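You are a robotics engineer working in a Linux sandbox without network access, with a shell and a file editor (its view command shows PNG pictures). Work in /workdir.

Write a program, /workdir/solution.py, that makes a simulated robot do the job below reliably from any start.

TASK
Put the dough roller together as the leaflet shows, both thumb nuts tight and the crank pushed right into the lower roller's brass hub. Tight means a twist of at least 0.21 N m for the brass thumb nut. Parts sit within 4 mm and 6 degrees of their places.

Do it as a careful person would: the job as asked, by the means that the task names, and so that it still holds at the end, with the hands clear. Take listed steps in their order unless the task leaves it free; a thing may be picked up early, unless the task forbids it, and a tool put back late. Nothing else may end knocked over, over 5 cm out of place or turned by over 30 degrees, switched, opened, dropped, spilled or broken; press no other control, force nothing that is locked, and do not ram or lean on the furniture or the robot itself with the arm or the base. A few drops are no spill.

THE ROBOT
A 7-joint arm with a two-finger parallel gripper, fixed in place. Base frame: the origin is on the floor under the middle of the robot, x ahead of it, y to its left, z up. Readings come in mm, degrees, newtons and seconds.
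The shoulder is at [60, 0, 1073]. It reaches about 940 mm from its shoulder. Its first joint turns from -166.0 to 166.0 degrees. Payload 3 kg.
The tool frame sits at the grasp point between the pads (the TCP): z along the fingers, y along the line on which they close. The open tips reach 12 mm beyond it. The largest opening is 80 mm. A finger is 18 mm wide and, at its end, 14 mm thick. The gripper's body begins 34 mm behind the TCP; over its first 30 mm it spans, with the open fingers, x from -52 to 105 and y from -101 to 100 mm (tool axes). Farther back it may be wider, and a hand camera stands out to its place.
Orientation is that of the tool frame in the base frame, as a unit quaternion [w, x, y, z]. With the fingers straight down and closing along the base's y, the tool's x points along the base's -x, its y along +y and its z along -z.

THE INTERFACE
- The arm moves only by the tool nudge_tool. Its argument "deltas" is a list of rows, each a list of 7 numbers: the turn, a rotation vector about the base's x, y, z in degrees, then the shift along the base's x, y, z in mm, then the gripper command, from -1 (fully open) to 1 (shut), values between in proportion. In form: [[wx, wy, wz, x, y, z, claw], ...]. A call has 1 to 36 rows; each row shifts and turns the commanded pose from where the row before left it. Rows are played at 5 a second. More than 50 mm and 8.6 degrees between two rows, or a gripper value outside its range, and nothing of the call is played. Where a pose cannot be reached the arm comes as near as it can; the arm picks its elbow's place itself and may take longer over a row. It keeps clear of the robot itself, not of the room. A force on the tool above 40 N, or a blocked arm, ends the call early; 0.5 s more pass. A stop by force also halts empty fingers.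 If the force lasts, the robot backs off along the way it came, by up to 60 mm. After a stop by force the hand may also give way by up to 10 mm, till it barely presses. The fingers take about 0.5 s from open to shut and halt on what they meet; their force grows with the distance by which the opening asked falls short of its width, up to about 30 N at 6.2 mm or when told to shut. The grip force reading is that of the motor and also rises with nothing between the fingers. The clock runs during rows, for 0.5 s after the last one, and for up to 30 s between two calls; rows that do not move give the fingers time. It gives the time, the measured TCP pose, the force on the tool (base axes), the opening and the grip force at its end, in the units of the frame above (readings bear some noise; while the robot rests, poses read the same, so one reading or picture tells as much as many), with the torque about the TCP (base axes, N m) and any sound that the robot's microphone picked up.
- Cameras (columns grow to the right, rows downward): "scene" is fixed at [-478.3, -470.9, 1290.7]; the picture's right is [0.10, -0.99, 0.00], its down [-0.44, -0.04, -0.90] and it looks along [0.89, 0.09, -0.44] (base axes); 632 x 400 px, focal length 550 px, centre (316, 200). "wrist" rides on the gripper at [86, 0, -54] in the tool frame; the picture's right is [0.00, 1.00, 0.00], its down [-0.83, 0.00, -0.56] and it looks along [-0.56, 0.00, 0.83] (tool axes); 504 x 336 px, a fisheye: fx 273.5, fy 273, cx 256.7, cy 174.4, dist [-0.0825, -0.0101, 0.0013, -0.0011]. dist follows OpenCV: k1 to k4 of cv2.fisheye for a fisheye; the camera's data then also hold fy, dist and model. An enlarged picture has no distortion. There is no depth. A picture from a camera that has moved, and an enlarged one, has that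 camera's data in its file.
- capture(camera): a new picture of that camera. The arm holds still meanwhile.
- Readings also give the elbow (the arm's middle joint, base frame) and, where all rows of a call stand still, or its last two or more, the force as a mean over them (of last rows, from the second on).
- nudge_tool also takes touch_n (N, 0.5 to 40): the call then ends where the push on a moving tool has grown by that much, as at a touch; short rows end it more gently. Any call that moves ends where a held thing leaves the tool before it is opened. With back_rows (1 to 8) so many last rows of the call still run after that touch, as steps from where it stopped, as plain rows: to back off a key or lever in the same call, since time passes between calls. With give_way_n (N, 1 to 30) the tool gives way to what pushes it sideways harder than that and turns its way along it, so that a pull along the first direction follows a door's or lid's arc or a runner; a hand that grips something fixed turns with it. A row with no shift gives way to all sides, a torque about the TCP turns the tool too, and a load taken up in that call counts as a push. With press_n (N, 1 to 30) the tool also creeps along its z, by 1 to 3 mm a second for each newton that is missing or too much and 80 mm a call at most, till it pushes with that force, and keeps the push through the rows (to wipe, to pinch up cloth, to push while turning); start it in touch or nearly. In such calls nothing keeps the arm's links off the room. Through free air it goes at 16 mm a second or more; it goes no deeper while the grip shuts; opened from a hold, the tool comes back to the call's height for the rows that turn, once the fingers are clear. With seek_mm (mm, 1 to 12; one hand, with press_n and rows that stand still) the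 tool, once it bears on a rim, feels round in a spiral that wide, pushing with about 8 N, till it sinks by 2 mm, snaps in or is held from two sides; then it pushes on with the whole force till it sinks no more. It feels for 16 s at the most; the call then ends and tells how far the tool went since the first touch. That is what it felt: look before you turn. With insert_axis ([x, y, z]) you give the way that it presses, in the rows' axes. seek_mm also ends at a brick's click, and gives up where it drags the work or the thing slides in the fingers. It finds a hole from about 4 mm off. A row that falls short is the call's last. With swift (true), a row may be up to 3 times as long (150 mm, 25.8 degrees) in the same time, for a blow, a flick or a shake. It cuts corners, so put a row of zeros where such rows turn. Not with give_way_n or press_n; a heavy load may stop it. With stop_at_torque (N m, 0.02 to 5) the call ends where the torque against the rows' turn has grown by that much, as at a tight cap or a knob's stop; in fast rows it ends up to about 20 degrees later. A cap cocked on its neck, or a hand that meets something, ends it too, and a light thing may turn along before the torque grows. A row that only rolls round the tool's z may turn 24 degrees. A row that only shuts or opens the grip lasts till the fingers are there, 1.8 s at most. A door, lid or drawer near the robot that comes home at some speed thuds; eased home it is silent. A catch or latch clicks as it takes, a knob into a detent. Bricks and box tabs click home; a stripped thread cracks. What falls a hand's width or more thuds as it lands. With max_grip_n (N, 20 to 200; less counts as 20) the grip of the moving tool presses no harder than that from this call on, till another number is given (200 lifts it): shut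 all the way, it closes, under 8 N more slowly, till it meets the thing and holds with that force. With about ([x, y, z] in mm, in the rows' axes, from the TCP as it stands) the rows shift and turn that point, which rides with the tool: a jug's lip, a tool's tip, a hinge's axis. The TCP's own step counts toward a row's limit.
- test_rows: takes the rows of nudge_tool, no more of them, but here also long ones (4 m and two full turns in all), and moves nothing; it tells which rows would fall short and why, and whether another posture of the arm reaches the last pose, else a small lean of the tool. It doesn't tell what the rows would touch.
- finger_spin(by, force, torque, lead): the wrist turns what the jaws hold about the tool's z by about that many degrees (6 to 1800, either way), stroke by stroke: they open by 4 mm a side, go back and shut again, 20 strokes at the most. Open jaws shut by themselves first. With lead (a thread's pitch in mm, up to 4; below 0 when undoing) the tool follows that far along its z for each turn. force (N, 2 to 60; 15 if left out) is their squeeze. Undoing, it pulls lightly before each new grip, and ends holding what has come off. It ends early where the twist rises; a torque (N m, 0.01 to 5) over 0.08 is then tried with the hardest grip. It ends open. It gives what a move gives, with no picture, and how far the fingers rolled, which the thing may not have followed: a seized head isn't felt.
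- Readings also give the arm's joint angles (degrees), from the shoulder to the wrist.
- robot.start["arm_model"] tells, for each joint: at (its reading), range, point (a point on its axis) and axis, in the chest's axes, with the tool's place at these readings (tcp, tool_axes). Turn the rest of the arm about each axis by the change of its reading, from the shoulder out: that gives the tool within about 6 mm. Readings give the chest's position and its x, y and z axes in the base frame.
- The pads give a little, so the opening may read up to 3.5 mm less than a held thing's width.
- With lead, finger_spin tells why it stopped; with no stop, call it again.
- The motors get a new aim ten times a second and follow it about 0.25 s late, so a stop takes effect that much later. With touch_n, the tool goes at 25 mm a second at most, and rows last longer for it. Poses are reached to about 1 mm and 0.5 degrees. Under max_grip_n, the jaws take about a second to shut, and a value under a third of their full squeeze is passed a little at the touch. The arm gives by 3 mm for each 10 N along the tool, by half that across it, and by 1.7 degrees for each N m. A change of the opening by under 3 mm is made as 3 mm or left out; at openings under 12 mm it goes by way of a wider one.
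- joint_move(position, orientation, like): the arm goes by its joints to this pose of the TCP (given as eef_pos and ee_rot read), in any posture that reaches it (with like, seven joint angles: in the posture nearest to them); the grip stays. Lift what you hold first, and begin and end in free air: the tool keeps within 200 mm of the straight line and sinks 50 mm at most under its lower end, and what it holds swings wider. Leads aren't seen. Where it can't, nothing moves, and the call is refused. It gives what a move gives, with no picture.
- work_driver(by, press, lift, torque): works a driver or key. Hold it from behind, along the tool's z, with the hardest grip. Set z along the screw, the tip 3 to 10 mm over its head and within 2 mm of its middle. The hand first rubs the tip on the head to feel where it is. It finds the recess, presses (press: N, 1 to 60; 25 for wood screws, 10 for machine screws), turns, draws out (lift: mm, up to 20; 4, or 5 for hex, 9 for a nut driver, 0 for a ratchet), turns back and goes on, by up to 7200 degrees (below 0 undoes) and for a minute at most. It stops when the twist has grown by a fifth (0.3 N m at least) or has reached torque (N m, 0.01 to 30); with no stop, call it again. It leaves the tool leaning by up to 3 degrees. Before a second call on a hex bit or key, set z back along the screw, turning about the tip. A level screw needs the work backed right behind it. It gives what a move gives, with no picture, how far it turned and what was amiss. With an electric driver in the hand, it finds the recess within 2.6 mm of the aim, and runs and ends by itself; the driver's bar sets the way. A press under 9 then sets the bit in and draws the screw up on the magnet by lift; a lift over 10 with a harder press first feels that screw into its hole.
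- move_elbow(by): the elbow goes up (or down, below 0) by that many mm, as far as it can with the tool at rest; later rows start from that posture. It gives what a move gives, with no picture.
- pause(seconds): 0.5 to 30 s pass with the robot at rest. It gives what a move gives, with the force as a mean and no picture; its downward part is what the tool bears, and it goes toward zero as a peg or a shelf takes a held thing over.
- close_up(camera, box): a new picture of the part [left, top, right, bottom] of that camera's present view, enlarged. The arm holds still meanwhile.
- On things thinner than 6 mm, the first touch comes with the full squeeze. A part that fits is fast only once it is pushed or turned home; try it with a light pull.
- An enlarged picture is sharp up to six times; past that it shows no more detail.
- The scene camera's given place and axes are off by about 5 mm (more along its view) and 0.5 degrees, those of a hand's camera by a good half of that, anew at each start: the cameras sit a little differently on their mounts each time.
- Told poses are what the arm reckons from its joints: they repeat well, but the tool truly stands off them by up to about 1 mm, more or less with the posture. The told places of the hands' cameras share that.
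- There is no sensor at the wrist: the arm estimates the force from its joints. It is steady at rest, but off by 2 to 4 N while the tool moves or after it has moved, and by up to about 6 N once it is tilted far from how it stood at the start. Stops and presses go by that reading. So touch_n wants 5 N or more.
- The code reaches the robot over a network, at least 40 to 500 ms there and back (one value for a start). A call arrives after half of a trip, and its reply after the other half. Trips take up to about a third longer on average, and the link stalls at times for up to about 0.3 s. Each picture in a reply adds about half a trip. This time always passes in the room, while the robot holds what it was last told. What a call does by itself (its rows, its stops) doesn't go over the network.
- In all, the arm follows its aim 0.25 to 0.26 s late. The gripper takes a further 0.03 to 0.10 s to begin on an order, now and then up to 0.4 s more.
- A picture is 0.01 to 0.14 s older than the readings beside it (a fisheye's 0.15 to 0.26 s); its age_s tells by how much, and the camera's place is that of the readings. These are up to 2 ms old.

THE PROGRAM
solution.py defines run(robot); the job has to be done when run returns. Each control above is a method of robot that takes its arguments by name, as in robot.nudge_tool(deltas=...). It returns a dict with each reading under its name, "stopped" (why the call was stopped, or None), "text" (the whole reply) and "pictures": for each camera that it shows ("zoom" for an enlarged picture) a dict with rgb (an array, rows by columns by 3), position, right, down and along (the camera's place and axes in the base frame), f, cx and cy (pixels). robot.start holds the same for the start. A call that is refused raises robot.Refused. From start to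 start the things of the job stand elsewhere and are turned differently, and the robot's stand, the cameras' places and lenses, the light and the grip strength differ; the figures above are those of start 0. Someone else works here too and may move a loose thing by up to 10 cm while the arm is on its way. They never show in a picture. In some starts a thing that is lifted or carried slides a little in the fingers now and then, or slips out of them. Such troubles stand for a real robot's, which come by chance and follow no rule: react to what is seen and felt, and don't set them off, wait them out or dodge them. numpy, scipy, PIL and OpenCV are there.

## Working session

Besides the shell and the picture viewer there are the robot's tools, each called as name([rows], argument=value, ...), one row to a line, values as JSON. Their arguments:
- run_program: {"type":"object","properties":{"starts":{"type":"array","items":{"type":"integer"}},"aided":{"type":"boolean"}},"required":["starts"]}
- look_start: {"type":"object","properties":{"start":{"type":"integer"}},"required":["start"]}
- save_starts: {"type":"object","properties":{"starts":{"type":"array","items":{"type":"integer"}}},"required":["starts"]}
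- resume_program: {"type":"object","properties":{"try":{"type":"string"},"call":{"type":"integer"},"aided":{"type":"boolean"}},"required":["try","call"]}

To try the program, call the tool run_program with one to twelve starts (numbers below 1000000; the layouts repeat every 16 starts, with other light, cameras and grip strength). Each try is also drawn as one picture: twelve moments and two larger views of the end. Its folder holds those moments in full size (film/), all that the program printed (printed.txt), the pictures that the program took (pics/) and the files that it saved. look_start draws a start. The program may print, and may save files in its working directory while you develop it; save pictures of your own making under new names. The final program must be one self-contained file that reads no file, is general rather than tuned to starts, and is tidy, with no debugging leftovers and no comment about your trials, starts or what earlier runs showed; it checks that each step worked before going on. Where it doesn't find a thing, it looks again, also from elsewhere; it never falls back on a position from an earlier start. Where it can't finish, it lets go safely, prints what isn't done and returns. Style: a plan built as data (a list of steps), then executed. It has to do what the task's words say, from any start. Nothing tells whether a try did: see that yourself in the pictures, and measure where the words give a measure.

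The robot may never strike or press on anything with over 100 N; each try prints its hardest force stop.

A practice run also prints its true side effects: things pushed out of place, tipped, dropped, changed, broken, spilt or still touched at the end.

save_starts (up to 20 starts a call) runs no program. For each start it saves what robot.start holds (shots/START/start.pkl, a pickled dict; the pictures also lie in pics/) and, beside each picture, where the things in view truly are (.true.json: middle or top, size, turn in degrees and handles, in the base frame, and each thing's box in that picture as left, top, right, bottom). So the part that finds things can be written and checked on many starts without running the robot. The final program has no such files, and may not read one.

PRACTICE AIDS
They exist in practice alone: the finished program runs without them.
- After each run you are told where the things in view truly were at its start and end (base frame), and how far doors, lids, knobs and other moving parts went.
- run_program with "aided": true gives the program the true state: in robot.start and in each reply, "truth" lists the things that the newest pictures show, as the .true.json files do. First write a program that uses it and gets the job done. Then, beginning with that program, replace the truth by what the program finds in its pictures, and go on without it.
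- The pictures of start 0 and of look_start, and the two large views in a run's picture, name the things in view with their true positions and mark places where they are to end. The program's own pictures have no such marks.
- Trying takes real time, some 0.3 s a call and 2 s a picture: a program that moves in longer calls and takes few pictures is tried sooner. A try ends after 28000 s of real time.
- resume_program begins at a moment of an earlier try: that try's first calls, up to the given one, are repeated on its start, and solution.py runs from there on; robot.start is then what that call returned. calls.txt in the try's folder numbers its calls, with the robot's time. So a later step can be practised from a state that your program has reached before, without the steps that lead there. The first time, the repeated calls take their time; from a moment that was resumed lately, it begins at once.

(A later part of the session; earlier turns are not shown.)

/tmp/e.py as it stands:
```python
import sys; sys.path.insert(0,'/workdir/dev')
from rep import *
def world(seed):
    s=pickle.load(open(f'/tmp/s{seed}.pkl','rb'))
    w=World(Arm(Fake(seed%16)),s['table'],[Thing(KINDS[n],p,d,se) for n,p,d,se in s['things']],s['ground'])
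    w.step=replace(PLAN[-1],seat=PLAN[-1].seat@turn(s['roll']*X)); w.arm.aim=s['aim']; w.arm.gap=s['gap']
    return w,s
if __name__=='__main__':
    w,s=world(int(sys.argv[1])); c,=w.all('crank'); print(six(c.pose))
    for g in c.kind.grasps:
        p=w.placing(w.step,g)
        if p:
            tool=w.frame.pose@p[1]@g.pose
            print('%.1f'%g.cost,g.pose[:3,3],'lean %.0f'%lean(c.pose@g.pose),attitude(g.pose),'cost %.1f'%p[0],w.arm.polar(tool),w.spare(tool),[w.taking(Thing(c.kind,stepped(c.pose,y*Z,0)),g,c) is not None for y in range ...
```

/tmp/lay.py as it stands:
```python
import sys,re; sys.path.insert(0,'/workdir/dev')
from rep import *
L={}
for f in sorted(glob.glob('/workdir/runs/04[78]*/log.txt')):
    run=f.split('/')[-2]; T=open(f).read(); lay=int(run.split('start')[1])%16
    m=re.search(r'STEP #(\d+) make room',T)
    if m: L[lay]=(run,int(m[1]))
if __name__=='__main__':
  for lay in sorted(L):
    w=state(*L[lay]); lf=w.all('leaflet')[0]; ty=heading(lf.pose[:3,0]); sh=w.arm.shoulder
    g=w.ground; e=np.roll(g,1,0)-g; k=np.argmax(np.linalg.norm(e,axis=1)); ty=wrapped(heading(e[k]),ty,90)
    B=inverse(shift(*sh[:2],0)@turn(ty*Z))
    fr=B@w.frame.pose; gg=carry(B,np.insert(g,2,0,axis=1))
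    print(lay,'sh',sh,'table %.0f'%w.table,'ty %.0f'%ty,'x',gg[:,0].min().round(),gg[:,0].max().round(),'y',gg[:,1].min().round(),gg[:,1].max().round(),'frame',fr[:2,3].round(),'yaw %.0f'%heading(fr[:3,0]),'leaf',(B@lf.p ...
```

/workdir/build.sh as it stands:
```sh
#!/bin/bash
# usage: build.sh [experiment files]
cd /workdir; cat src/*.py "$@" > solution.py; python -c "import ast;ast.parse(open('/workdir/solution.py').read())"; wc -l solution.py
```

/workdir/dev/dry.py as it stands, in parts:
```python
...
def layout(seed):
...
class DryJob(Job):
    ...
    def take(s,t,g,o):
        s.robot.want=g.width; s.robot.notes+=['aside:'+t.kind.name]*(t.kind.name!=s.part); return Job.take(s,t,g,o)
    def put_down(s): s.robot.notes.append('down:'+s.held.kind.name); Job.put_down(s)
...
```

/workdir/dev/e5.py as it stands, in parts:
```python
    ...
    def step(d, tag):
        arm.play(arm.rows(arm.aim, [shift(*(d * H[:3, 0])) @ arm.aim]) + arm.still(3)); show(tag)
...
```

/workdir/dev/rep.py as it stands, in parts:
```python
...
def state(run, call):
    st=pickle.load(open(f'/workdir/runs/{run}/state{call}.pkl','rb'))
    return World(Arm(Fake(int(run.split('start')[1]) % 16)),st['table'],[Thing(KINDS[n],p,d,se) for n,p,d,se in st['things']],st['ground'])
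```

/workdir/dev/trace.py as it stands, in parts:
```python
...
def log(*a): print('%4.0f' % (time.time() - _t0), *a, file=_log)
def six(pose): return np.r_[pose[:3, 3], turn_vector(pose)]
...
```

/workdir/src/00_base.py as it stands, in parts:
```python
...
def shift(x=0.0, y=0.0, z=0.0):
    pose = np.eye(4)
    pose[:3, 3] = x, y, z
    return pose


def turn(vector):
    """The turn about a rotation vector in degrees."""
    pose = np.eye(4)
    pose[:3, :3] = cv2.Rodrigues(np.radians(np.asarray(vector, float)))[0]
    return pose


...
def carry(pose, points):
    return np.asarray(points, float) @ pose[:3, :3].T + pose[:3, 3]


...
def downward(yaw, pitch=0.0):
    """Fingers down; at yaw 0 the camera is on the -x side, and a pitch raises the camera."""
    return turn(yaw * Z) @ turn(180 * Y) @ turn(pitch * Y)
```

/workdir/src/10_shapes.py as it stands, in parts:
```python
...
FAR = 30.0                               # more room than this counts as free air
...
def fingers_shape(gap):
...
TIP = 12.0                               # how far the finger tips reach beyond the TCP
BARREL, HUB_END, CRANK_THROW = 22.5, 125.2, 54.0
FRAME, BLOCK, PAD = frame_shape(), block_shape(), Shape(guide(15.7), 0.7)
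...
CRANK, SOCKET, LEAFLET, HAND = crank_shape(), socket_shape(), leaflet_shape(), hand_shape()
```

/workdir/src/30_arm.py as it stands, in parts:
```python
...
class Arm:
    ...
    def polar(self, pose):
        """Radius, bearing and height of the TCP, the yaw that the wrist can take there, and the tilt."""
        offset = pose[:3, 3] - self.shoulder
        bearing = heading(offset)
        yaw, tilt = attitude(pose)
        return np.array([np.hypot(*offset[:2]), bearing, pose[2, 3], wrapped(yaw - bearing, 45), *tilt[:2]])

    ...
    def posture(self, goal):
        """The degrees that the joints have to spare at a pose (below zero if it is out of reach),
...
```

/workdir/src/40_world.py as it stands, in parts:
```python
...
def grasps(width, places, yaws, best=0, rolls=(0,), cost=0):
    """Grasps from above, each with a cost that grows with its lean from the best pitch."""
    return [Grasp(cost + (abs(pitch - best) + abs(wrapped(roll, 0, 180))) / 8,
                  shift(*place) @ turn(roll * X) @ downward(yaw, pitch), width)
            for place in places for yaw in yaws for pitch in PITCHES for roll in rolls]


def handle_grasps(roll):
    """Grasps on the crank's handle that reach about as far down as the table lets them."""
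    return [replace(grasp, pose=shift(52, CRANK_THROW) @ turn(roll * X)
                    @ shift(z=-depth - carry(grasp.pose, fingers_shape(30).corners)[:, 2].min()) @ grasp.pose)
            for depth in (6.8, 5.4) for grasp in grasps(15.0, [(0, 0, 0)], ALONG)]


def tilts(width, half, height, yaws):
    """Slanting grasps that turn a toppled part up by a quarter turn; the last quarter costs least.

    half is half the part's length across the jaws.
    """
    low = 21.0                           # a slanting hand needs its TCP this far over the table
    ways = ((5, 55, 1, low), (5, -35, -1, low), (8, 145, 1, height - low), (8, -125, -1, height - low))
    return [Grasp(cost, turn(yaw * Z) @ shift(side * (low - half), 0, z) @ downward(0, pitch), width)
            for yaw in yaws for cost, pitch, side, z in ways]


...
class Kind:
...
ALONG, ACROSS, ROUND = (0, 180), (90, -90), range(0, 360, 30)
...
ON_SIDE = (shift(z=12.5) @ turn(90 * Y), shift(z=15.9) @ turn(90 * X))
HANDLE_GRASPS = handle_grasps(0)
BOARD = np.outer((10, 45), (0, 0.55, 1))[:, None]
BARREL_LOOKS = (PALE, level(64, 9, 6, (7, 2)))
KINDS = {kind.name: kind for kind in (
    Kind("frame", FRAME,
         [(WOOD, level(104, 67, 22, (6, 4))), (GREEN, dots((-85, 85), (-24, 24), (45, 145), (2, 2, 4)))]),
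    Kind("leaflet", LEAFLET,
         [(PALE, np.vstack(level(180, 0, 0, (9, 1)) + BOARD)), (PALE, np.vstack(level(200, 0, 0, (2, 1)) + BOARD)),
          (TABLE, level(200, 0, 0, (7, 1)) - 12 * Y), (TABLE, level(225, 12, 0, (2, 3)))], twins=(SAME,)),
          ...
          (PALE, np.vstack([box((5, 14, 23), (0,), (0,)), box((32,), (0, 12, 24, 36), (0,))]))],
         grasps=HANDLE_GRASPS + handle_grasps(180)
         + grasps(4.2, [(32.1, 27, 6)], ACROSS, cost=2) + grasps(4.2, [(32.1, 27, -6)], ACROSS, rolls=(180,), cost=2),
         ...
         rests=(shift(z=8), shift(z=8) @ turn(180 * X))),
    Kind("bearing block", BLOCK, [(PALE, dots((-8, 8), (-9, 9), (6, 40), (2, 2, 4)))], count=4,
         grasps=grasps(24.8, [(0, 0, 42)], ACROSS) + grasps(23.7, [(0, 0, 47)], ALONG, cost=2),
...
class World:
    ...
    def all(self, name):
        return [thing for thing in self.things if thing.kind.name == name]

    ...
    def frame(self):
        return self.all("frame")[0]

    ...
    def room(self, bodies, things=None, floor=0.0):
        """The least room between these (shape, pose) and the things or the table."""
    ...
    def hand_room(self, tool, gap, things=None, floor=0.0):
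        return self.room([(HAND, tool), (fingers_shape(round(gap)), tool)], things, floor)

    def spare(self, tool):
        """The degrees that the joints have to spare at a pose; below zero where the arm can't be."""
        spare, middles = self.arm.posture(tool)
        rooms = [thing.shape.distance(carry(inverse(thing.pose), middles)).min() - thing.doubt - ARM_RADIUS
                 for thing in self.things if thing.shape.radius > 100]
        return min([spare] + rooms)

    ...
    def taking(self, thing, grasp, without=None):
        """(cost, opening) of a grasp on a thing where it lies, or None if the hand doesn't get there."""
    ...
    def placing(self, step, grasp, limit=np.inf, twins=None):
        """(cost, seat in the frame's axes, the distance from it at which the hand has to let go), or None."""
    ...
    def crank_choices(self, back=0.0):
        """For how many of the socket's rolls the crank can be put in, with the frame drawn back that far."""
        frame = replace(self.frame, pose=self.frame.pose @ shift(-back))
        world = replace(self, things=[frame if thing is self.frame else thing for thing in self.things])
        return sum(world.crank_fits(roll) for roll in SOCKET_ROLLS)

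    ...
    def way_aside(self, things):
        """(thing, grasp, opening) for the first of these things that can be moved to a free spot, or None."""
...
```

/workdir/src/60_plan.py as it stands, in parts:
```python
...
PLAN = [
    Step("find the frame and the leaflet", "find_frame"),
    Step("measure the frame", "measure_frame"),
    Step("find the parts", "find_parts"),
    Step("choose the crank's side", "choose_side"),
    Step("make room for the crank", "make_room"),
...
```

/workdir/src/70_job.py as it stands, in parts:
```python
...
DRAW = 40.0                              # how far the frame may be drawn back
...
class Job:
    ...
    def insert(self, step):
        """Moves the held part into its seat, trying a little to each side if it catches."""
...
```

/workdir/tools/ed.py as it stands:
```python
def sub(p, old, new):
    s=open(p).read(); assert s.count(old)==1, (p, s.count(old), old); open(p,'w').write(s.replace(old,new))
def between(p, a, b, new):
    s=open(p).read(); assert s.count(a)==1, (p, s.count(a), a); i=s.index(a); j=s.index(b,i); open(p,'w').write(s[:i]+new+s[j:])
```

View /tmp/o.png

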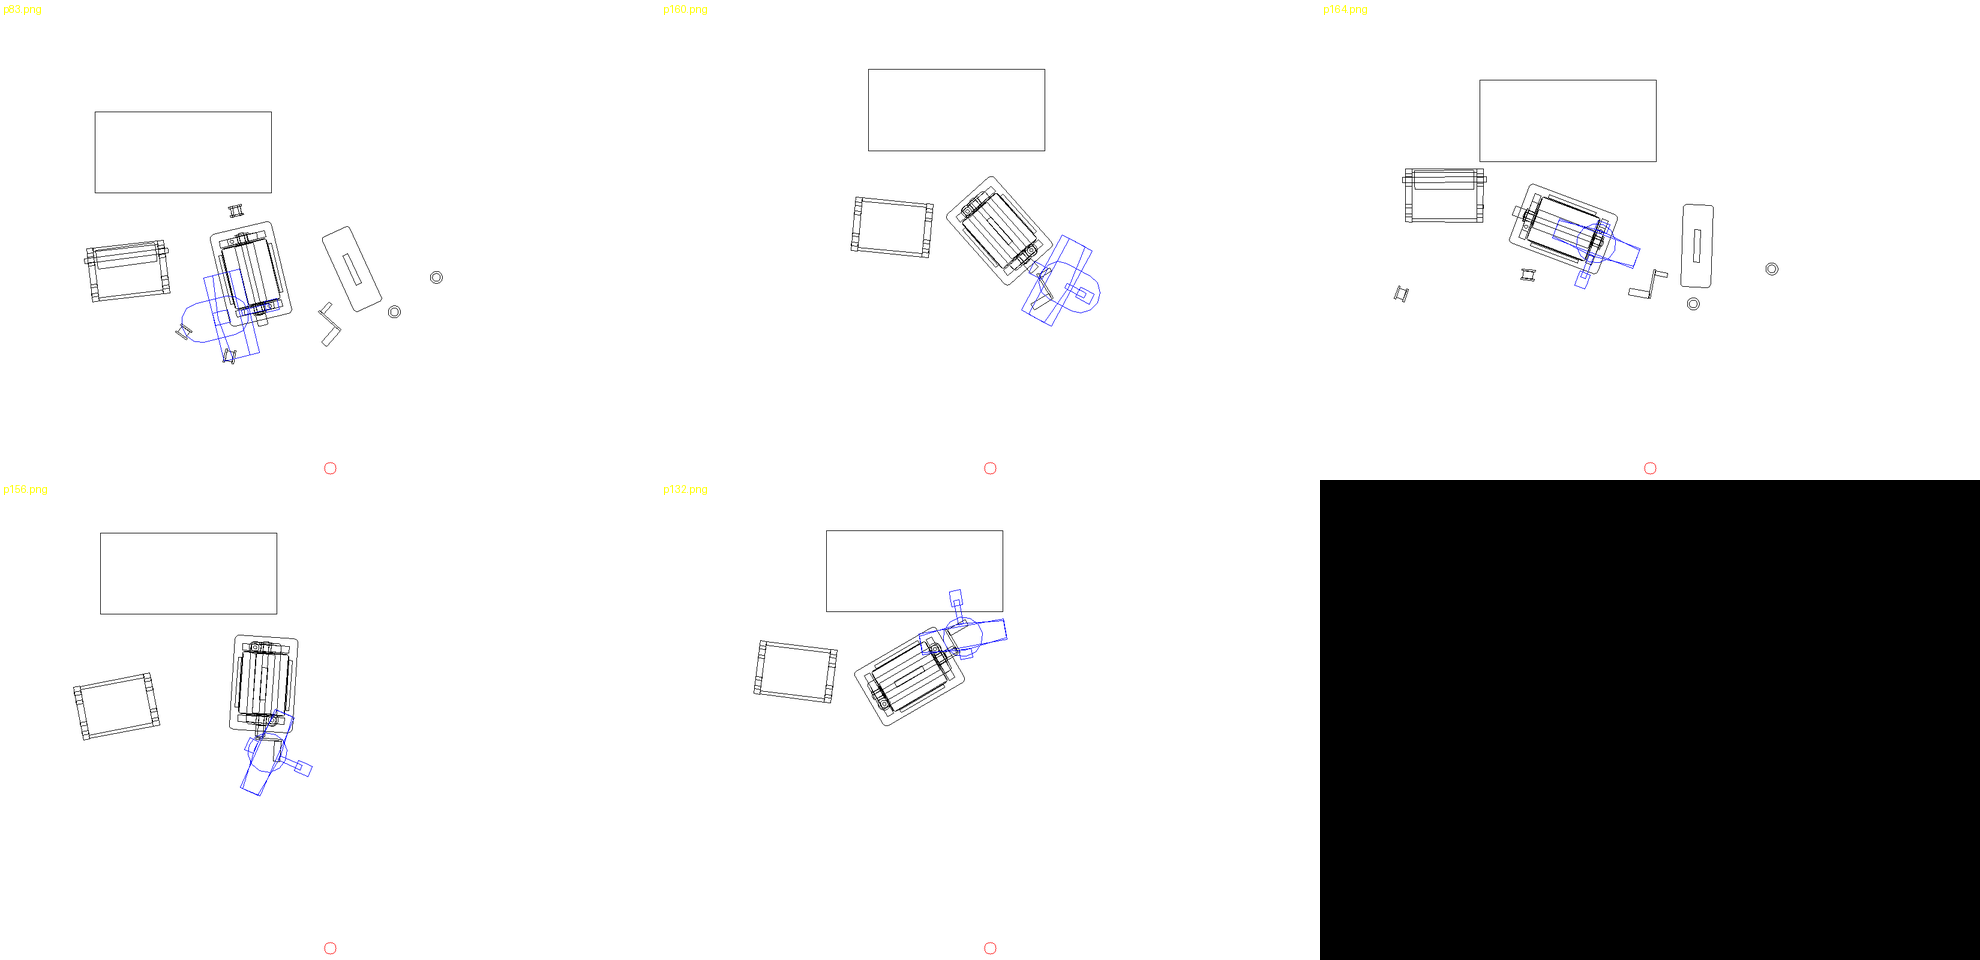

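```bash
cd /workdir && cat > /tmp/e2.py <<'EOF'
import sys; sys.path.insert(0,'/tmp')
from e import *
w,s=world(164); step=[x for x in PLAN if x.part=='plain roller'][0]; w.step=step; c,=w.all('plain roller')
print('seat',c.seat, six(c.pose))
for g in c.kind.grasps:
    if abs(g.pose[1,2])>0.01: continue
    tool=c.pose@g.pose; oth=[t for t in w.things if t is not c]
    print(np.round(w.arm.polar(tool)),w.taking(c,g),'room',[(t.kind.name,round(w.hand_room(tool,54,[t],-FAR),1)) for t in oth if w.hand_room(tool,54,[t],-FAR)<5],'spare %.0f %.0f'%(w.arm.posture(tool)[0],w.spare(tool)), w.placing(step,g) is not None)
EOF
python /tmp/e2.py; cat > /tmp/e3.py <<'EOF'
import sys; sys.path.insert(0,'/workdir/dev')
from dry import *
for seed in (156,132):
    lay,w,rng=layout(seed); frame=w.frame; goal=frame.pose@shift(-DRAW)
    print(seed,[w.crank_choices(b) for b in (0,DRAW)],[(t.kind.name,round(w.room([(FRAME,goal)],[t],-FAR))) for t in w.things if t is not frame and w.room([(FRAME,goal)],[t],-FAR)<15])
    tips=frame.pose@shift(-60,0,34)
    for slant in (18,26,34):
        for yaw in ALONG:
            tool=tips@turn(slant*Y)@downward(yaw)@shift(z=-TIP)
            print(slant,yaw,'%.0f'%w.room([(HAND,shift(*(-8*frame.pose[:3,0]))@tool)]),[(round(w.arm.posture(t)[0]),round(w.spare(t))) for t in (tool,shift(z=140)@tool)])
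EOF
python /tmp/e3.py
```

```text
seat None [252.8 820.9 768.1   0.   -0.  131.6]
[843.  77. 771.  55.   0.   0.] None room [('cradle', np.float64(2.5))] spare -1 -1 True
[843.  77. 771.  55.  -3.  -3.] None room [('cradle', np.float64(1.7))] spare -1 -1 True
[843.  77. 771.  55.   3.   3.] None room [('cradle', np.float64(1.6))] spare -1 -1 True
[843.  77. 771.  55.  -6.  -5.] None room [('cradle', np.float64(0.7))] spare -1 -1 True
[843.  77. 771.  55.   6.   5.] None room [('cradle', np.float64(1.0))] spare -1 -6 True
[843.  77. 771.  55.  -9.  -8.] None room [('cradle', np.float64(0.3))] spare -1 -1 True
[843.  77. 771.  55.   9.   8.] None room [('cradle', np.float64(0.1))] spare -1 -18 True
[843.  77. 771.  55. -12. -11.] None room [('cradle', np.float64(-0.2))] spare -1 -1 True
[843.  77. 771.  55.  12.  11.] None room [('cradle', np.float64(0.0))] spare -1 -16 True
[843.  77. 771.  55. -18. -16.] None room [('cradle', np.float64(-0.9))] spare -1 -1 True
[843.  77. 771.  55. -24. -21.] None room [('cradle', np.float64(-1.5))] spare -1 -1 True
[843.  77. 771.  55. -31. -28.] None room [('cradle', np.float64(-1.5))] spare -1 -1 False
[ 843.   77.  771. -125.    0.    0.] None room [('cradle', np.float64(2.5))] spare -1 -1 True
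[ 843.   77.  771. -125.    3.    3.] None room [('cradle', np.float64(1.6))] spare -1 -1 True
[ 843.   77.  771. -125.   -3.   -3.] None room [('cradle', np.float64(1.7))] spare -1 -1 True
[ 843.   77.  771. -125.    6.    5.] None room [('cradle', np.float64(1.0))] spare -1 -5 True
[ 843.   77.  771. -125.   -6.   -5.] None room [('cradle', np.float64(0.7))] spare -1 -1 True
[ 843.   77.  771. -125.    9.    8.] None room [('cradle', np.float64(0.1))] spare -1 -18 True
[ 843.   77.  771. -125.   -9.   -8.] None room [('cradle', np.float64(0.3))] spare -1 -1 True
[ 843.   77.  771. -125.   12.   11.] None room [('cradle', np.float64(0.0))] spare -1 -15 True
[ 843.   77.  771. -125.  -12.  -11.] None room [('cradle', np.float64(-0.2))] spare -1 -1 True
[ 843.   77.  771. -125.   18.   16.] None room [('cradle', np.float64(-0.5))] spare -1 -35 True
[ 843.   77.  771. -125.   24.   21.] None room [('leaflet', np.float64(-0.3)), ('cradle', np.float64(-0.7))] spare -1 -42 True
[ 843.   77.  771. -125.   31.   28.] None room [('leaflet', np.float64(-9.6)), ('cradle', np.float64(-0.7))] spare 6 -42 False
156 [0, 1] [('crank', -13)]
18 0 4 [(56, 29), (60, 60)]
18 180 -3 [(43, 29), (44, 44)]
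26 0 6 [(52, 31), (52, 52)]
26 180 -3 [(42, 31), (44, 44)]
34 0 -1 [(42, 30), (42, 42)]
34 180 -3 [(42, 30), (42, 42)]
132 [1, 2] [('cradle', 12), ('drive roller', -7)]
18 0 4 [(46, 22), (53, 53)]
18 180 -3 [(46, 21), (56, 56)]
26 0 6 [(52, 29), (54, 54)]
26 180 -3 [(52, 29), (54, 54)]
34 0 -1 [(48, 20), (51, 51)]
34 180 -3 [(49, 20), (51, 51)]
```

```bash
cd /workdir && sed -i 's/if abs(g.pose\[1,2\])>0.01: continue/if abs(g.pose[1,2])<0.01 or w.arm.posture(c.pose@g.pose)[0]<0: continue/' /tmp/e2.py && python /tmp/e2.py | sed 's/np.float64//g' | head -30; PYTHONPATH=tools python - <<'EOF'
from ed import *
W='src/40_world.py'
between(W,'def handle_grasps(roll):','def tilts(','''def crank_grasps(width, places, yaws, rolls=(0, 180), cost=0):
    """Grasps on the lying crank that reach about as far down as the table lets them."""
    return [replace(grasp, pose=shift(*place) @ turn(roll * X)
                    @ shift(z=-depth - carry(grasp.pose, fingers_shape(30).corners)[:, 2].min()) @ grasp.pose)
            for roll, place, depth in product(rolls, places, (6.8, 5.4))
            for grasp in grasps(width, [(0, 0, 0)], yaws, cost=cost)]


''')
sub(W,'''HANDLE_GRASPS = handle_grasps(0)
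''','''HANDLE_GRASPS, FLIPPED_GRASPS = (crank_grasps(15.0, [(52, CRANK_THROW)], ALONG, [roll]) for roll in (0, 180))
''')
between(W,'''         grasps=HANDLE_GRASPS + handle_grasps(180)''','''    Kind("bearing block"''','''         grasps=HANDLE_GRASPS + FLIPPED_GRASPS + crank_grasps(4.2, [(32.1, 27)], ACROSS, cost=2),
         twins=tuple(turn(roll * X) for roll in range(0, 360, 90)), play=(8, 1.5, 6, 14, 10, 1),
         rests=(shift(z=8), shift(z=8) @ turn(180 * X)),
         extras=crank_grasps(15.0, [(72, CRANK_THROW)], ALONG, cost=4) + crank_grasps(9.0, [(14, 0)], ALONG, cost=6)),
''')
EOF
(timeout 300 python dev/dry.py 160,17,21 > /tmp/e0.txt 2>&1 &  timeout 300 python dev/dry.py 156,0,72 > /tmp/e1.txt 2>&1; wait); cat /tmp/e0.txt /tmp/e1.txt | cut -c1-300
```

```text
seat None [252.8 820.9 768.1   0.   -0.  131.6]
[843.  77. 771.  55.  13. -15.] None room [] spare 2 2 True
[843.  77. 771.  55.  20. -22.] None room [('cradle', (-4.3))] spare 15 11 True
[843.  77. 771.  54.  17. -25.] None room [('cradle', (-5.3))] spare 10 10 True
[843.  77. 771.  56.  16. -12.] None room [] spare 8 0 True
[843.  77. 771.  56.  23. -20.] None room [('cradle', (-5.6))] spare 19 2 True
[843.  77. 771.  53.  14. -28.] None room [('cradle', (-6.8))] spare 4 4 True
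[843.  77. 771.  56.  19.  -9.] None room [] spare 13 -9 True
[843.  77. 771.  57.  26. -17.] None room [('cradle', (-6.8))] spare 21 -9 True
[843.  77. 771.  57.  22.  -7.] None room [] spare 16 -19 True
[843.  77. 771.  58.  29. -14.] None room [('cradle', (-8.4))] spare 16 -22 True
[843.  77. 771.  56.  19.   3.] None room [('cradle', (3.2))] spare 5 -26 True
[843.  77. 771.  58.  25.  -4.] None room [('cradle', (4.7))] spare 19 -32 True
[843.  77. 771.  59.  32. -11.] None room [('cradle', (-9.4))] spare 12 -33 True
[ 843.   77.  771. -124.   19.    3.] None room [('cradle', (3.2))] spare 3 -26 True
[ 843.   77.  771. -123.   24.    9.] None room [('cradle', (2.1))] spare 12 -35 True
[ 843.   77.  771. -121.   31.    2.] None room [('cradle', (1.2))] spare 14 -42 True
[ 843.   77.  771. -119.   37.   -4.] None room [('cradle', (-9.7))] spare 8 -45 True
[ 843.   77.  771. -122.   30.   15.] None room [('cradle', (1.5))] spare 15 -46 True
[ 843.   77.  771. -119.   36.    8.] None room [('cradle', (-2.8))] spare 17 -38 True
[ 843.   77.  771. -116.   43.    2.] None room [('cradle', (-13.0))] spare 8 -15 True
[ 843.   77.  771. -121.   37.   22.] None room [('leaflet', (4.1)), ('cradle', (-2.3))] spare 16 -52 False
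[ 843.   77.  771. -117.   43.   16.] None room [('cradle', (-6.6))] spare 18 -19 False
[ 843.   77.  771. -113.   49.   11.] None room [('frame', (-18.2)), ('cradle', (-16.4)), ('bearing block', (2.0))] spare 8 8 False
160 r 565 yaw -48 leaf [ 102. -191.] OK 24s down:crank | 
17 r 481 yaw -23 leaf [   8. -170.] OK 39s down:bearing block down:crank | 
21 r 465 yaw 167 leaf [ -73. -277.] OK 21s | 
156 r 648 yaw 86 leaf [ 178. -166.] OK 29s aside:crank down:crank drawn roll | 
0 r 556 yaw 149 leaf [ 125. -201.] OK 28s down:drive roller | 
72 r 518 yaw 109 leaf [  58. -255.] OK 25s roll | 
```

```bash
cd /workdir && cat dev/short2.py; cat dev/drop2.py; ls dev
```

```text
PLAN[:] = [s for s in PLAN if s.action not in ('tighten', 'run_down')]

# ======== forced drops over the frame (development only) ========
import os, random
_start = int(os.getcwd().split('start')[-1]) if 'start' in os.getcwd() else 0
_rng = random.Random(_start)
_parts = [s.text for s in PLAN if s.part]
_drop = dict(steps=set(_parts[(_start + 4 * k) % len(_parts)] for k in range(3)), step=None, truth={})
_play = Arm.play
_wrap('carry_out', lambda j, s: _drop.update(step=s.text, share=_rng.random()))
def _play2(self, rows, **options):
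    job = _job[0]
    if job.held and _drop['step'] in _drop['steps'] and not options and rows:
        at = self.aim[:3, 3] + np.cumsum([r[3:6] for r in rows], axis=0)
        local = carry(inverse(job.world.frame.pose), at)
        over = np.flatnonzero((abs(local[:, 0]) < 125) & (abs(local[:, 1]) < 88))
        if len(over) > 2:
            k = over[int(_drop['share'] * len(over))]; _drop['steps'].remove(_drop['step'])
            rows = [list(r) for r in rows[:k + 6]] + self.still(max(0, k + 7 - len(rows)))
            rows = [list(r) for r in rows]
            for r in rows[k:k + 2]: r[6] = float(1 - 2 * (job.grasp.width + 14) / OPEN)
            log('  FORCED DROP', job.held.kind.name, 'row', k, 'at', at[k], 'in frame', local[k])
            _drop['kind'] = job.held.kind.name
            _play(self, rows); _play(self, self.still(3)); return self.reply['stopped']
    return _play(self, rows, **options)
Arm.play = _play2
_get0 = Spy.__getattr__
def _get(s, name):
    call = _get0(s, name)
    def call2(**kw):
        r = call(**kw)
        for t in r.get('truth') or []: _drop['truth'][t['name'], tuple(np.round(t['centre'], -0))] = t
        return r
    return call2
Spy.__getattr__ = _get
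def _after(job, r, *a):
    for (name, _), t in _drop['truth'].items():
        if _drop.get('kind', '?') in name: log('  TRUTH', name, t['centre'], 'in frame', carry(inverse(job.world.frame.pose), t['centre']), t.get('size'), t.get('yaw'))
    pickle.dump(dict(mend=job.arm.mend, table=job.world.table, ground=job.world.ground, claw=job.arm.claw, step='', things=[(t.kind.name, t.pose, t.doubt, t.seat) for t in job.world.things]), open('state%d.pkl' % job.robot.calls, 'wb'))
    log('  surveyed #%d' % job.robot.calls)
_wrap('look_again', lambda j, *a: _drop['truth'].clear(), _after)
_carry0 = Job.carry_out
def _carry(self, step):
    """Gives up early, so that a failed recovery doesn't hold up the batch."""
    _drop['attempts'] = 0
    return _carry0(self, step)
Job.carry_out = _carry
_recover0 = Job.recover
def _recover(self, step, offset):
    _drop['attempts'] += 1
    if _drop['attempts'] > 4: raise Trouble('given up (test)')
    return _recover0(self, step, offset)
Job.recover = _recover
col.pkl
data.py
dbg.py
drop.py
drop2.py
dry.py
e1.py
e2.py
e3.py
e4.py
e5.py
e_common.py
fall.py
g1.py
leaf.py
m1.py
m2.py
meas.py
off.py
press1.py
rep.py
resume.py
s1.py
short.py
short2.py
t11.py
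t_77.py
t_82.py
t_89.py
t_89b.py
t_col.py
t_crank.py
t_d2.py
t_diag.py
t_far.py
t_find.py
t_find2.py
t_frame.py
t_map.py
t_moved.py
t_pan.py
t_pan2.py
t_plan.py
t_rol.py
t_rol2.py
t_rol3.py
t_route.py
t_s2.py
t_show.py
t_side.py
t_side2.py
t_side3.py
t_sock.py
t_speed.py
t_sweep.py
t_topple.py
trace.py
twist.py
twist2.py
x0.py
```

```bash
cd /workdir && cat > dev/crank3.py <<'EOF'

# ======== crank grasp test (development only) ========
import os
_start = int(os.getcwd().split('start')[-1]) if 'start' in os.getcwd() else 0
_kind = KINDS['crank']
HANDLE_GRASPS[:] = [g for g in HANDLE_GRASPS if g.cost > 3.5]
_extras = [[g for g in _kind.extras if g.width == 15.0], [g for g in _kind.extras if g.width == 9.0], [g for g in _kind.grasps if g.width == 4.2]][_start % 3]
_kind.grasps = list(HANDLE_GRASPS)
_carry0 = Job.carry_out
def _carry(self, step):
    if step.part in ('flour pan', 'pressure pad', 'bridge plate', 'thumb nut') or step.action in ('run_down', 'tighten') or step.text.startswith('look at'): return True
    if step.action == 'make_room':
        _kind.__dict__['ways_aside'] = [g for g in _extras if g.cost % 2 == 1 or g.cost % 2 == 0.5]
        choice = self.world.way_aside(self.world.all('crank')); log('ASIDE', choice and (choice[1].width, choice[1].cost))
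        try:
            if choice and self.take(*choice): self.put_down()
        except Trouble as e: log(e)
        del _kind.__dict__['ways_aside']
    return _carry0(self, step)
Job.carry_out = _carry
EOF
cat > /tmp/c3.py <<'EOF'
import sys; sys.path.insert(0,'/tmp')
from lay import *
import rep
rep.HANDLE_GRASPS[:]=[g for g in rep.HANDLE_GRASPS if g.cost>3.5]
for lay in sorted(L): print(lay,state(*L[lay]).crank_choices(),end='; ')
EOF
python /tmp/c3.py; awk 'length>120{print FILENAME": "FNR}' src/*.py; ./build.sh dev/trace.py dev/crank3.py
```

```text
0 3; 1 3; 2 3; 3 4; 4 3; 5 4; 6 0; 7 4; 8 4; 9 3; 10 0; 11 0; 12 3; 13 2; 14 2; 15 0; 2140 solution.py
```

run_program(starts=[3,4,5,7,8,9])

```text
start 3: the program ran to its end; ended at 617 s after 305 calls; force stops 0; side effects: none; picture: runs/049_start3/film.png
truly, at the start (base frame, mm): dough roller frame middle [385.0, 435.0, 831.0], turned -42.0 degrees; steel flour pan middle [653.0, 356.0, 750.0], turned -41.0 degrees; cream bearing block middle [120.0, 439.0, 763.0], turned -96.0 degrees; cream bearing block middle [24.0, 566.0, 763.0], turned -130.0 degrees; cream bearing block middle [487.0, 520.0, 763.0], turned -128.0 degrees; cream bearing block middle [289.0, 316.0, 763.0], turned -153.0 degrees; black pressure pad middle [233.0, 368.0, 748.0], turned -156.0 degrees; black pressure pad middle [178.0, 416.0, 748.0], turned 28.0 degrees; drive roller middle [190.0, 632.0, 768.0], turned -51.0 degrees; plain roller middle [240.0, 688.0, 768.0], turned -51.0 degrees; green bridge plate middle [556.0, 206.0, 752.0], turned -41.0 degrees; crank with a red handle middle [415.0, 179.0, 748.0], turned -137.0 degrees; brass thumb nut middle [516.0, 129.0, 748.0], turned 7.0 degrees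; brass thumb nut middle [609.0, 47.0, 748.0], turned -145.0 degrees
truly, at the end (base frame, mm): dough roller frame middle [385.0, 435.0, 831.0], turned -42.0 degrees; steel flour pan middle [653.0, 356.0, 750.0], turned -41.0 degrees; cream bearing block middle [322.0, 493.0, 814.0], turned -42.0 degrees; cream bearing block middle [448.0, 378.0, 814.0], turned -42.0 degrees; cream bearing block middle [447.0, 378.0, 861.0], turned -42.0 degrees; black pressure pad middle [233.0, 368.0, 748.0], turned -156.0 degrees; black pressure pad middle [178.0, 416.0, 748.0], turned 28.0 degrees; drive roller middle [392.0, 428.0, 830.0], turned -42.0 degrees; plain roller middle [384.0, 435.0, 877.0], turned -42.0 degrees; green bridge plate middle [556.0, 206.0, 752.0], turned -41.0 degrees; crank with a red handle middle [487.0, 339.0, 802.0], turned -44.0 degrees; brass thumb nut middle [516.0, 129.0, 748.0], turned 7.0 degrees; brass thumb nut middle [609.0, 47.0, 748.0], turned -145.0 degrees
drive roller: the fingers did not get down to the drive roller
The dough roller is put together.

start 4: the program ran to its end; ended at 797 s after 316 calls; force stops 0; side effects: none; picture: runs/049_start4/film.png
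truly, at the start (base frame, mm): dough roller frame middle [396.0, 528.0, 831.0], turned -57.0 degrees; steel flour pan middle [754.0, 415.0, 750.0], turned 177.0 degrees; cream bearing block middle [243.0, 398.0, 763.0], turned -90.0 degrees; cream bearing block middle [137.0, 482.0, 763.0], turned -148.0 degrees; cream bearing block middle [12.0, 618.0, 763.0], turned -21.0 degrees; cream bearing block middle [81.0, 636.0, 763.0], turned -105.0 degrees; black pressure pad middle [209.0, 507.0, 748.0], turned 82.0 degrees; black pressure pad middle [7.0, 706.0, 748.0], turned -152.0 degrees; drive roller middle [222.0, 728.0, 768.0], turned -53.0 degrees; plain roller middle [273.0, 783.0, 768.0], turned -53.0 degrees; green bridge plate middle [548.0, 287.0, 752.0], turned -27.0 degrees; crank with a red handle middle [403.0, 257.0, 748.0], turned 137.0 degrees; brass thumb nut middle [506.0, 164.0, 748.0], turned -52.0 degrees; brass thumb nut middle [651.0, 134.0, 748.0], turned -23.0 degrees
truly, at the end (base frame, mm): dough roller frame middle [396.0, 528.0, 831.0], turned -57.0 degrees; steel flour pan middle [754.0, 415.0, 750.0], turned 177.0 degrees; cream bearing block middle [443.0, 457.0, 861.0], turned 124.0 degrees; cream bearing block middle [443.0, 457.0, 814.0], turned -57.0 degrees; cream bearing block middle [349.0, 599.0, 814.0], turned 123.0 degrees; black pressure pad middle [209.0, 507.0, 748.0], turned 82.0 degrees; black pressure pad middle [7.0, 706.0, 748.0], turned -152.0 degrees; drive roller middle [401.0, 519.0, 830.0], turned -57.0 degrees; plain roller middle [396.0, 528.0, 877.0], turned -56.0 degrees; green bridge plate middle [548.0, 287.0, 752.0], turned -27.0 degrees; crank with a red handle middle [471.0, 409.0, 802.0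], turned -58.0 degrees; brass thumb nut middle [506.0, 164.0, 748.0], turned -52.0 degrees; brass thumb nut middle [651.0, 134.0, 748.0], turned -23.0 degrees
first upper bearing block: the fingers did not close on the bearing block
The dough roller is put together.

start 5: the program ran to its end; ended at 626 s after 310 calls; force stops 0; side effects: none; picture: runs/049_start5/film.png
truly, at the start (base frame, mm): dough roller frame middle [332.0, 382.0, 831.0], turned -44.0 degrees; steel flour pan middle [510.0, 226.0, 750.0], turned 132.0 degrees; cream bearing block middle [140.0, 439.0, 763.0], turned -143.0 degrees; cream bearing block middle [387.0, 596.0, 763.0], turned -142.0 degrees; cream bearing block middle [425.0, 548.0, 763.0], turned 174.0 degrees; cream bearing block middle [33.0, 441.0, 763.0], turned 98.0 degrees; black pressure pad middle [187.0, 552.0, 748.0], turned -50.0 degrees; black pressure pad middle [127.0, 595.0, 748.0], turned -131.0 degrees; drive roller middle [179.0, 665.0, 768.0], turned -53.0 degrees; plain roller middle [231.0, 720.0, 768.0], turned -53.0 degrees; green bridge plate middle [432.0, 119.0, 752.0], turned -53.0 degrees; crank with a red handle middle [277.0, 229.0, 748.0], turned -169.0 degrees; brass thumb nut middle [605.0, 95.0, 748.0], turned -14.0 degrees; brass thumb nut middle [639.0, 28.0, 748.0], turned -127.0 degrees
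truly, at the end (base frame, mm): dough roller frame middle [332.0, 382.0, 831.0], turned -44.0 degrees; steel flour pan middle [510.0, 226.0, 750.0], turned 132.0 degrees; cream bearing block middle [271.0, 442.0, 814.0], turned 136.0 degrees; cream bearing block middle [271.0, 442.0, 861.0], turned -44.0 degrees; cream bearing block middle [393.0, 323.0, 814.0], turned -44.0 degrees; cream bearing block middle [394.0, 323.0, 861.0], turned -44.0 degrees; black pressure pad middle [187.0, 552.0, 748.0], turned -50.0 degrees; black pressure pad middle [127.0, 595.0, 748.0], turned -131.0 degrees; drive roller middle [340.0, 374.0, 830.0], turned -44.0 degrees; plain roller middle [333.0, 382.0, 877.0], turned -44.0 degrees; green bridge plate middle [432.0, 119.0, 752.0], turned -53.0 degrees; crank with a red handle middle [433.0, 283.0, 802.0], turned -46.0 degrees; brass thumb nut middle [605.0, 95.0, 748.0], turned -14.0 degrees; brass thumb nut middle [639.0, 28.0, 748.0], turned -127.0 degrees
second upper bearing block: the bearing block slipped out of the fingers
The dough roller is put together.

start 7: the program ran to its end; ended at 628 s after 254 calls; force stops 0; side effects: none; picture: runs/049_start7/film.png
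truly, at the start (base frame, mm): dough roller frame middle [348.0, 360.0, 831.0], turned -51.0 degrees; steel flour pan middle [659.0, 253.0, 750.0], turned -46.0 degrees; cream bearing block middle [309.0, 202.0, 763.0], turned 164.0 degrees; cream bearing block middle [455.0, 468.0, 763.0], turned -4.0 degrees; cream bearing block middle [219.0, 290.0, 763.0], turned -180.0 degrees; cream bearing block middle [386.0, 569.0, 763.0], turned -102.0 degrees; black pressure pad middle [145.0, 388.0, 748.0], turned 154.0 degrees; black pressure pad middle [40.0, 562.0, 748.0], turned 19.0 degrees; drive roller middle [170.0, 571.0, 768.0], turned -32.0 degrees; plain roller middle [200.0, 640.0, 768.0], turned -32.0 degrees; green bridge plate middle [538.0, 177.0, 752.0], turned -44.0 degrees; crank with a red handle middle [395.0, 140.0, 748.0], turned 19.0 degrees; brass thumb nut middle [521.0, 54.0, 748.0], turned 83.0 degrees; brass thumb nut middle [598.0, -22.0, 748.0], turned 151.0 degrees; wooden roller cradle middle [179.0, 608.0, 755.0], turned -32.0 degrees
truly, at the end (base frame, mm): dough roller frame middle [348.0, 360.0, 831.0], turned -51.0 degrees; steel flour pan middle [659.0, 253.0, 750.0], turned -46.0 degrees; cream bearing block middle [401.0, 294.0, 861.0], turned -51.0 degrees; cream bearing block middle [294.0, 426.0, 814.0], turned 129.0 degrees; cream bearing block middle [401.0, 294.0, 814.0], turned 129.0 degrees; black pressure pad middle [145.0, 388.0, 748.0], turned 154.0 degrees; black pressure pad middle [40.0, 562.0, 748.0], turned 19.0 degrees; drive roller middle [354.0, 351.0, 830.0], turned -51.0 degrees; plain roller middle [347.0, 360.0, 877.0], turned -51.0 degrees; green bridge plate middle [538.0, 177.0, 752.0], turned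 -44.0 degrees; crank with a red handle middle [436.0, 250.0, 802.0], turned -52.0 degrees; brass thumb nut middle [521.0, 54.0, 748.0], turned 83.0 degrees; brass thumb nut middle [598.0, -22.0, 748.0], turned 151.0 degrees
The dough roller is put together.

start 8: the program ran to its end; ended at 2956 s after 1336 calls; force stops 0; side effects: none; picture: runs/049_start8/film.png
truly, at the start (base frame, mm): dough roller frame middle [430.0, 446.0, 831.0], turned 136.0 degrees; steel flour pan middle [778.0, 283.0, 750.0], turned -64.0 degrees; cream bearing block middle [462.0, 571.0, 763.0], turned -60.0 degrees; cream bearing block middle [191.0, 498.0, 763.0], turned -95.0 degrees; cream bearing block middle [349.0, 348.0, 763.0], turned 8.0 degrees; cream bearing block middle [309.0, 388.0, 763.0], turned -52.0 degrees; black pressure pad middle [239.0, 568.0, 748.0], turned -59.0 degrees; black pressure pad middle [241.0, 468.0, 748.0], turned -114.0 degrees; drive roller middle [258.0, 655.0, 768.0], turned -43.0 degrees; plain roller middle [299.0, 718.0, 768.0], turned -43.0 degrees; green bridge plate middle [571.0, 247.0, 752.0], turned -41.0 degrees; crank with a red handle middle [428.0, 202.0, 748.0], turned -45.0 degrees; brass thumb nut middle [567.0, 92.0, 748.0], turned -59.0 degrees; brass thumb nut middle [716.0, 127.0, 748.0], turned -121.0 degrees
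truly, at the end (base frame, mm): dough roller frame middle [430.0, 446.0, 831.0], turned 136.0 degrees; steel flour pan middle [778.0, 283.0, 750.0], turned -64.0 degrees; cream bearing block middle [492.0, 386.0, 861.0], turned 135.0 degrees; cream bearing block middle [491.0, 386.0, 814.0], turned -44.0 degrees; cream bearing block middle [370.0, 506.0, 814.0], turned -45.0 degrees; cream bearing block middle [370.0, 506.0, 861.0], turned -44.0 degrees; black pressure pad middle [239.0, 568.0, 748.0], turned -59.0 degrees; black pressure pad middle [241.0, 468.0, 748.0], turned -114.0 degrees; drive roller middle [421.0, 455.0, 830.0], turned 135.0 degrees; plain roller middle [431.0, 447.0, 877.0], turned -44.0 degrees; green bridge plate middle [571.0, 247.0, 752.0], turned -41.0 degrees; crank with a red handle middle [82.0, 687.0, 748.0], turned 120.0 degrees; brass thumb nut middle [567.0, 92.0, 748.0], turned -59.0 degrees; brass thumb nut middle [716.0, 127.0, 748.0], turned -121.0 degrees; wooden roller cradle middle [274.0, 691.0, 755.0], turned -43.0 degrees
crank into the brass hub: the crank is not where it was
crank into the brass hub: the crank slipped out of the fingers
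crank into the brass hub: the hand can't get at the crank
crank into the brass hub: the hand can't get at the crank
crank into the brass hub: the crank slipped out of the fingers
crank into the brass hub: the hand can't get at the crank
crank into the brass hub: the hand can't get at the crank
crank into the brass hub: the crank slipped out of the fingers
Not done: crank into the brass hub

start 9: the program ran to its end; ended at 590 s after 267 calls; force stops 0; side effects: none; picture: runs/049_start9/film.png
truly, at the start (base frame, mm): dough roller frame middle [646.0, 84.0, 831.0], turned -105.0 degrees; steel flour pan middle [727.0, -146.0, 750.0], turned 79.0 degrees; cream bearing block middle [507.0, -44.0, 763.0], turned -114.0 degrees; cream bearing block middle [521.0, 390.0, 763.0], turned 28.0 degrees; cream bearing block middle [783.0, 146.0, 763.0], turned 16.0 degrees; cream bearing block middle [428.0, 188.0, 763.0], turned -158.0 degrees; black pressure pad middle [508.0, 490.0, 748.0], turned 95.0 degrees; black pressure pad middle [522.0, 259.0, 748.0], turned -35.0 degrees; drive roller middle [666.0, 388.0, 768.0], turned -107.0 degrees; plain roller middle [741.0, 378.0, 768.0], turned -107.0 degrees; green bridge plate middle [566.0, -196.0, 752.0], turned -84.0 degrees; crank with a red handle middle [471.0, 42.0, 748.0], turned -150.0 degrees; brass thumb nut middle [454.0, -107.0, 748.0], turned -100.0 degrees; brass thumb nut middle [532.0, -342.0, 748.0], turned 179.0 degrees
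truly, at the end (base frame, mm): dough roller frame middle [646.0, 84.0, 831.0], turned -105.0 degrees; steel flour pan middle [727.0, -146.0, 750.0], turned 79.0 degrees; cream bearing block middle [623.0, 3.0, 814.0], turned 74.0 degrees; cream bearing block middle [669.0, 167.0, 861.0], turned 75.0 degrees; cream bearing block middle [623.0, 2.0, 861.0], turned -106.0 degrees; cream bearing block middle [668.0, 167.0, 814.0], turned 75.0 degrees; black pressure pad middle [508.0, 490.0, 748.0], turned 95.0 degrees; black pressure pad middle [522.0, 259.0, 748.0], turned -35.0 degrees; drive roller middle [642.0, 74.0, 830.0], turned -105.0 degrees; plain roller middle [645.0, 84.0, 877.0], turned -106.0 degrees; green bridge plate middle [566.0, -196.0, 752.0], turned -84.0 degrees; crank with a red handle middle [606.0, -51.0, 802.0], turned -107.0 degrees; brass thumb nut middle [454.0, -107.0, 748.0], turned -100.0 degrees; brass thumb nut middle [532.0, -342.0, 748.0], turned 179.0 degrees
The dough roller is put together.
```

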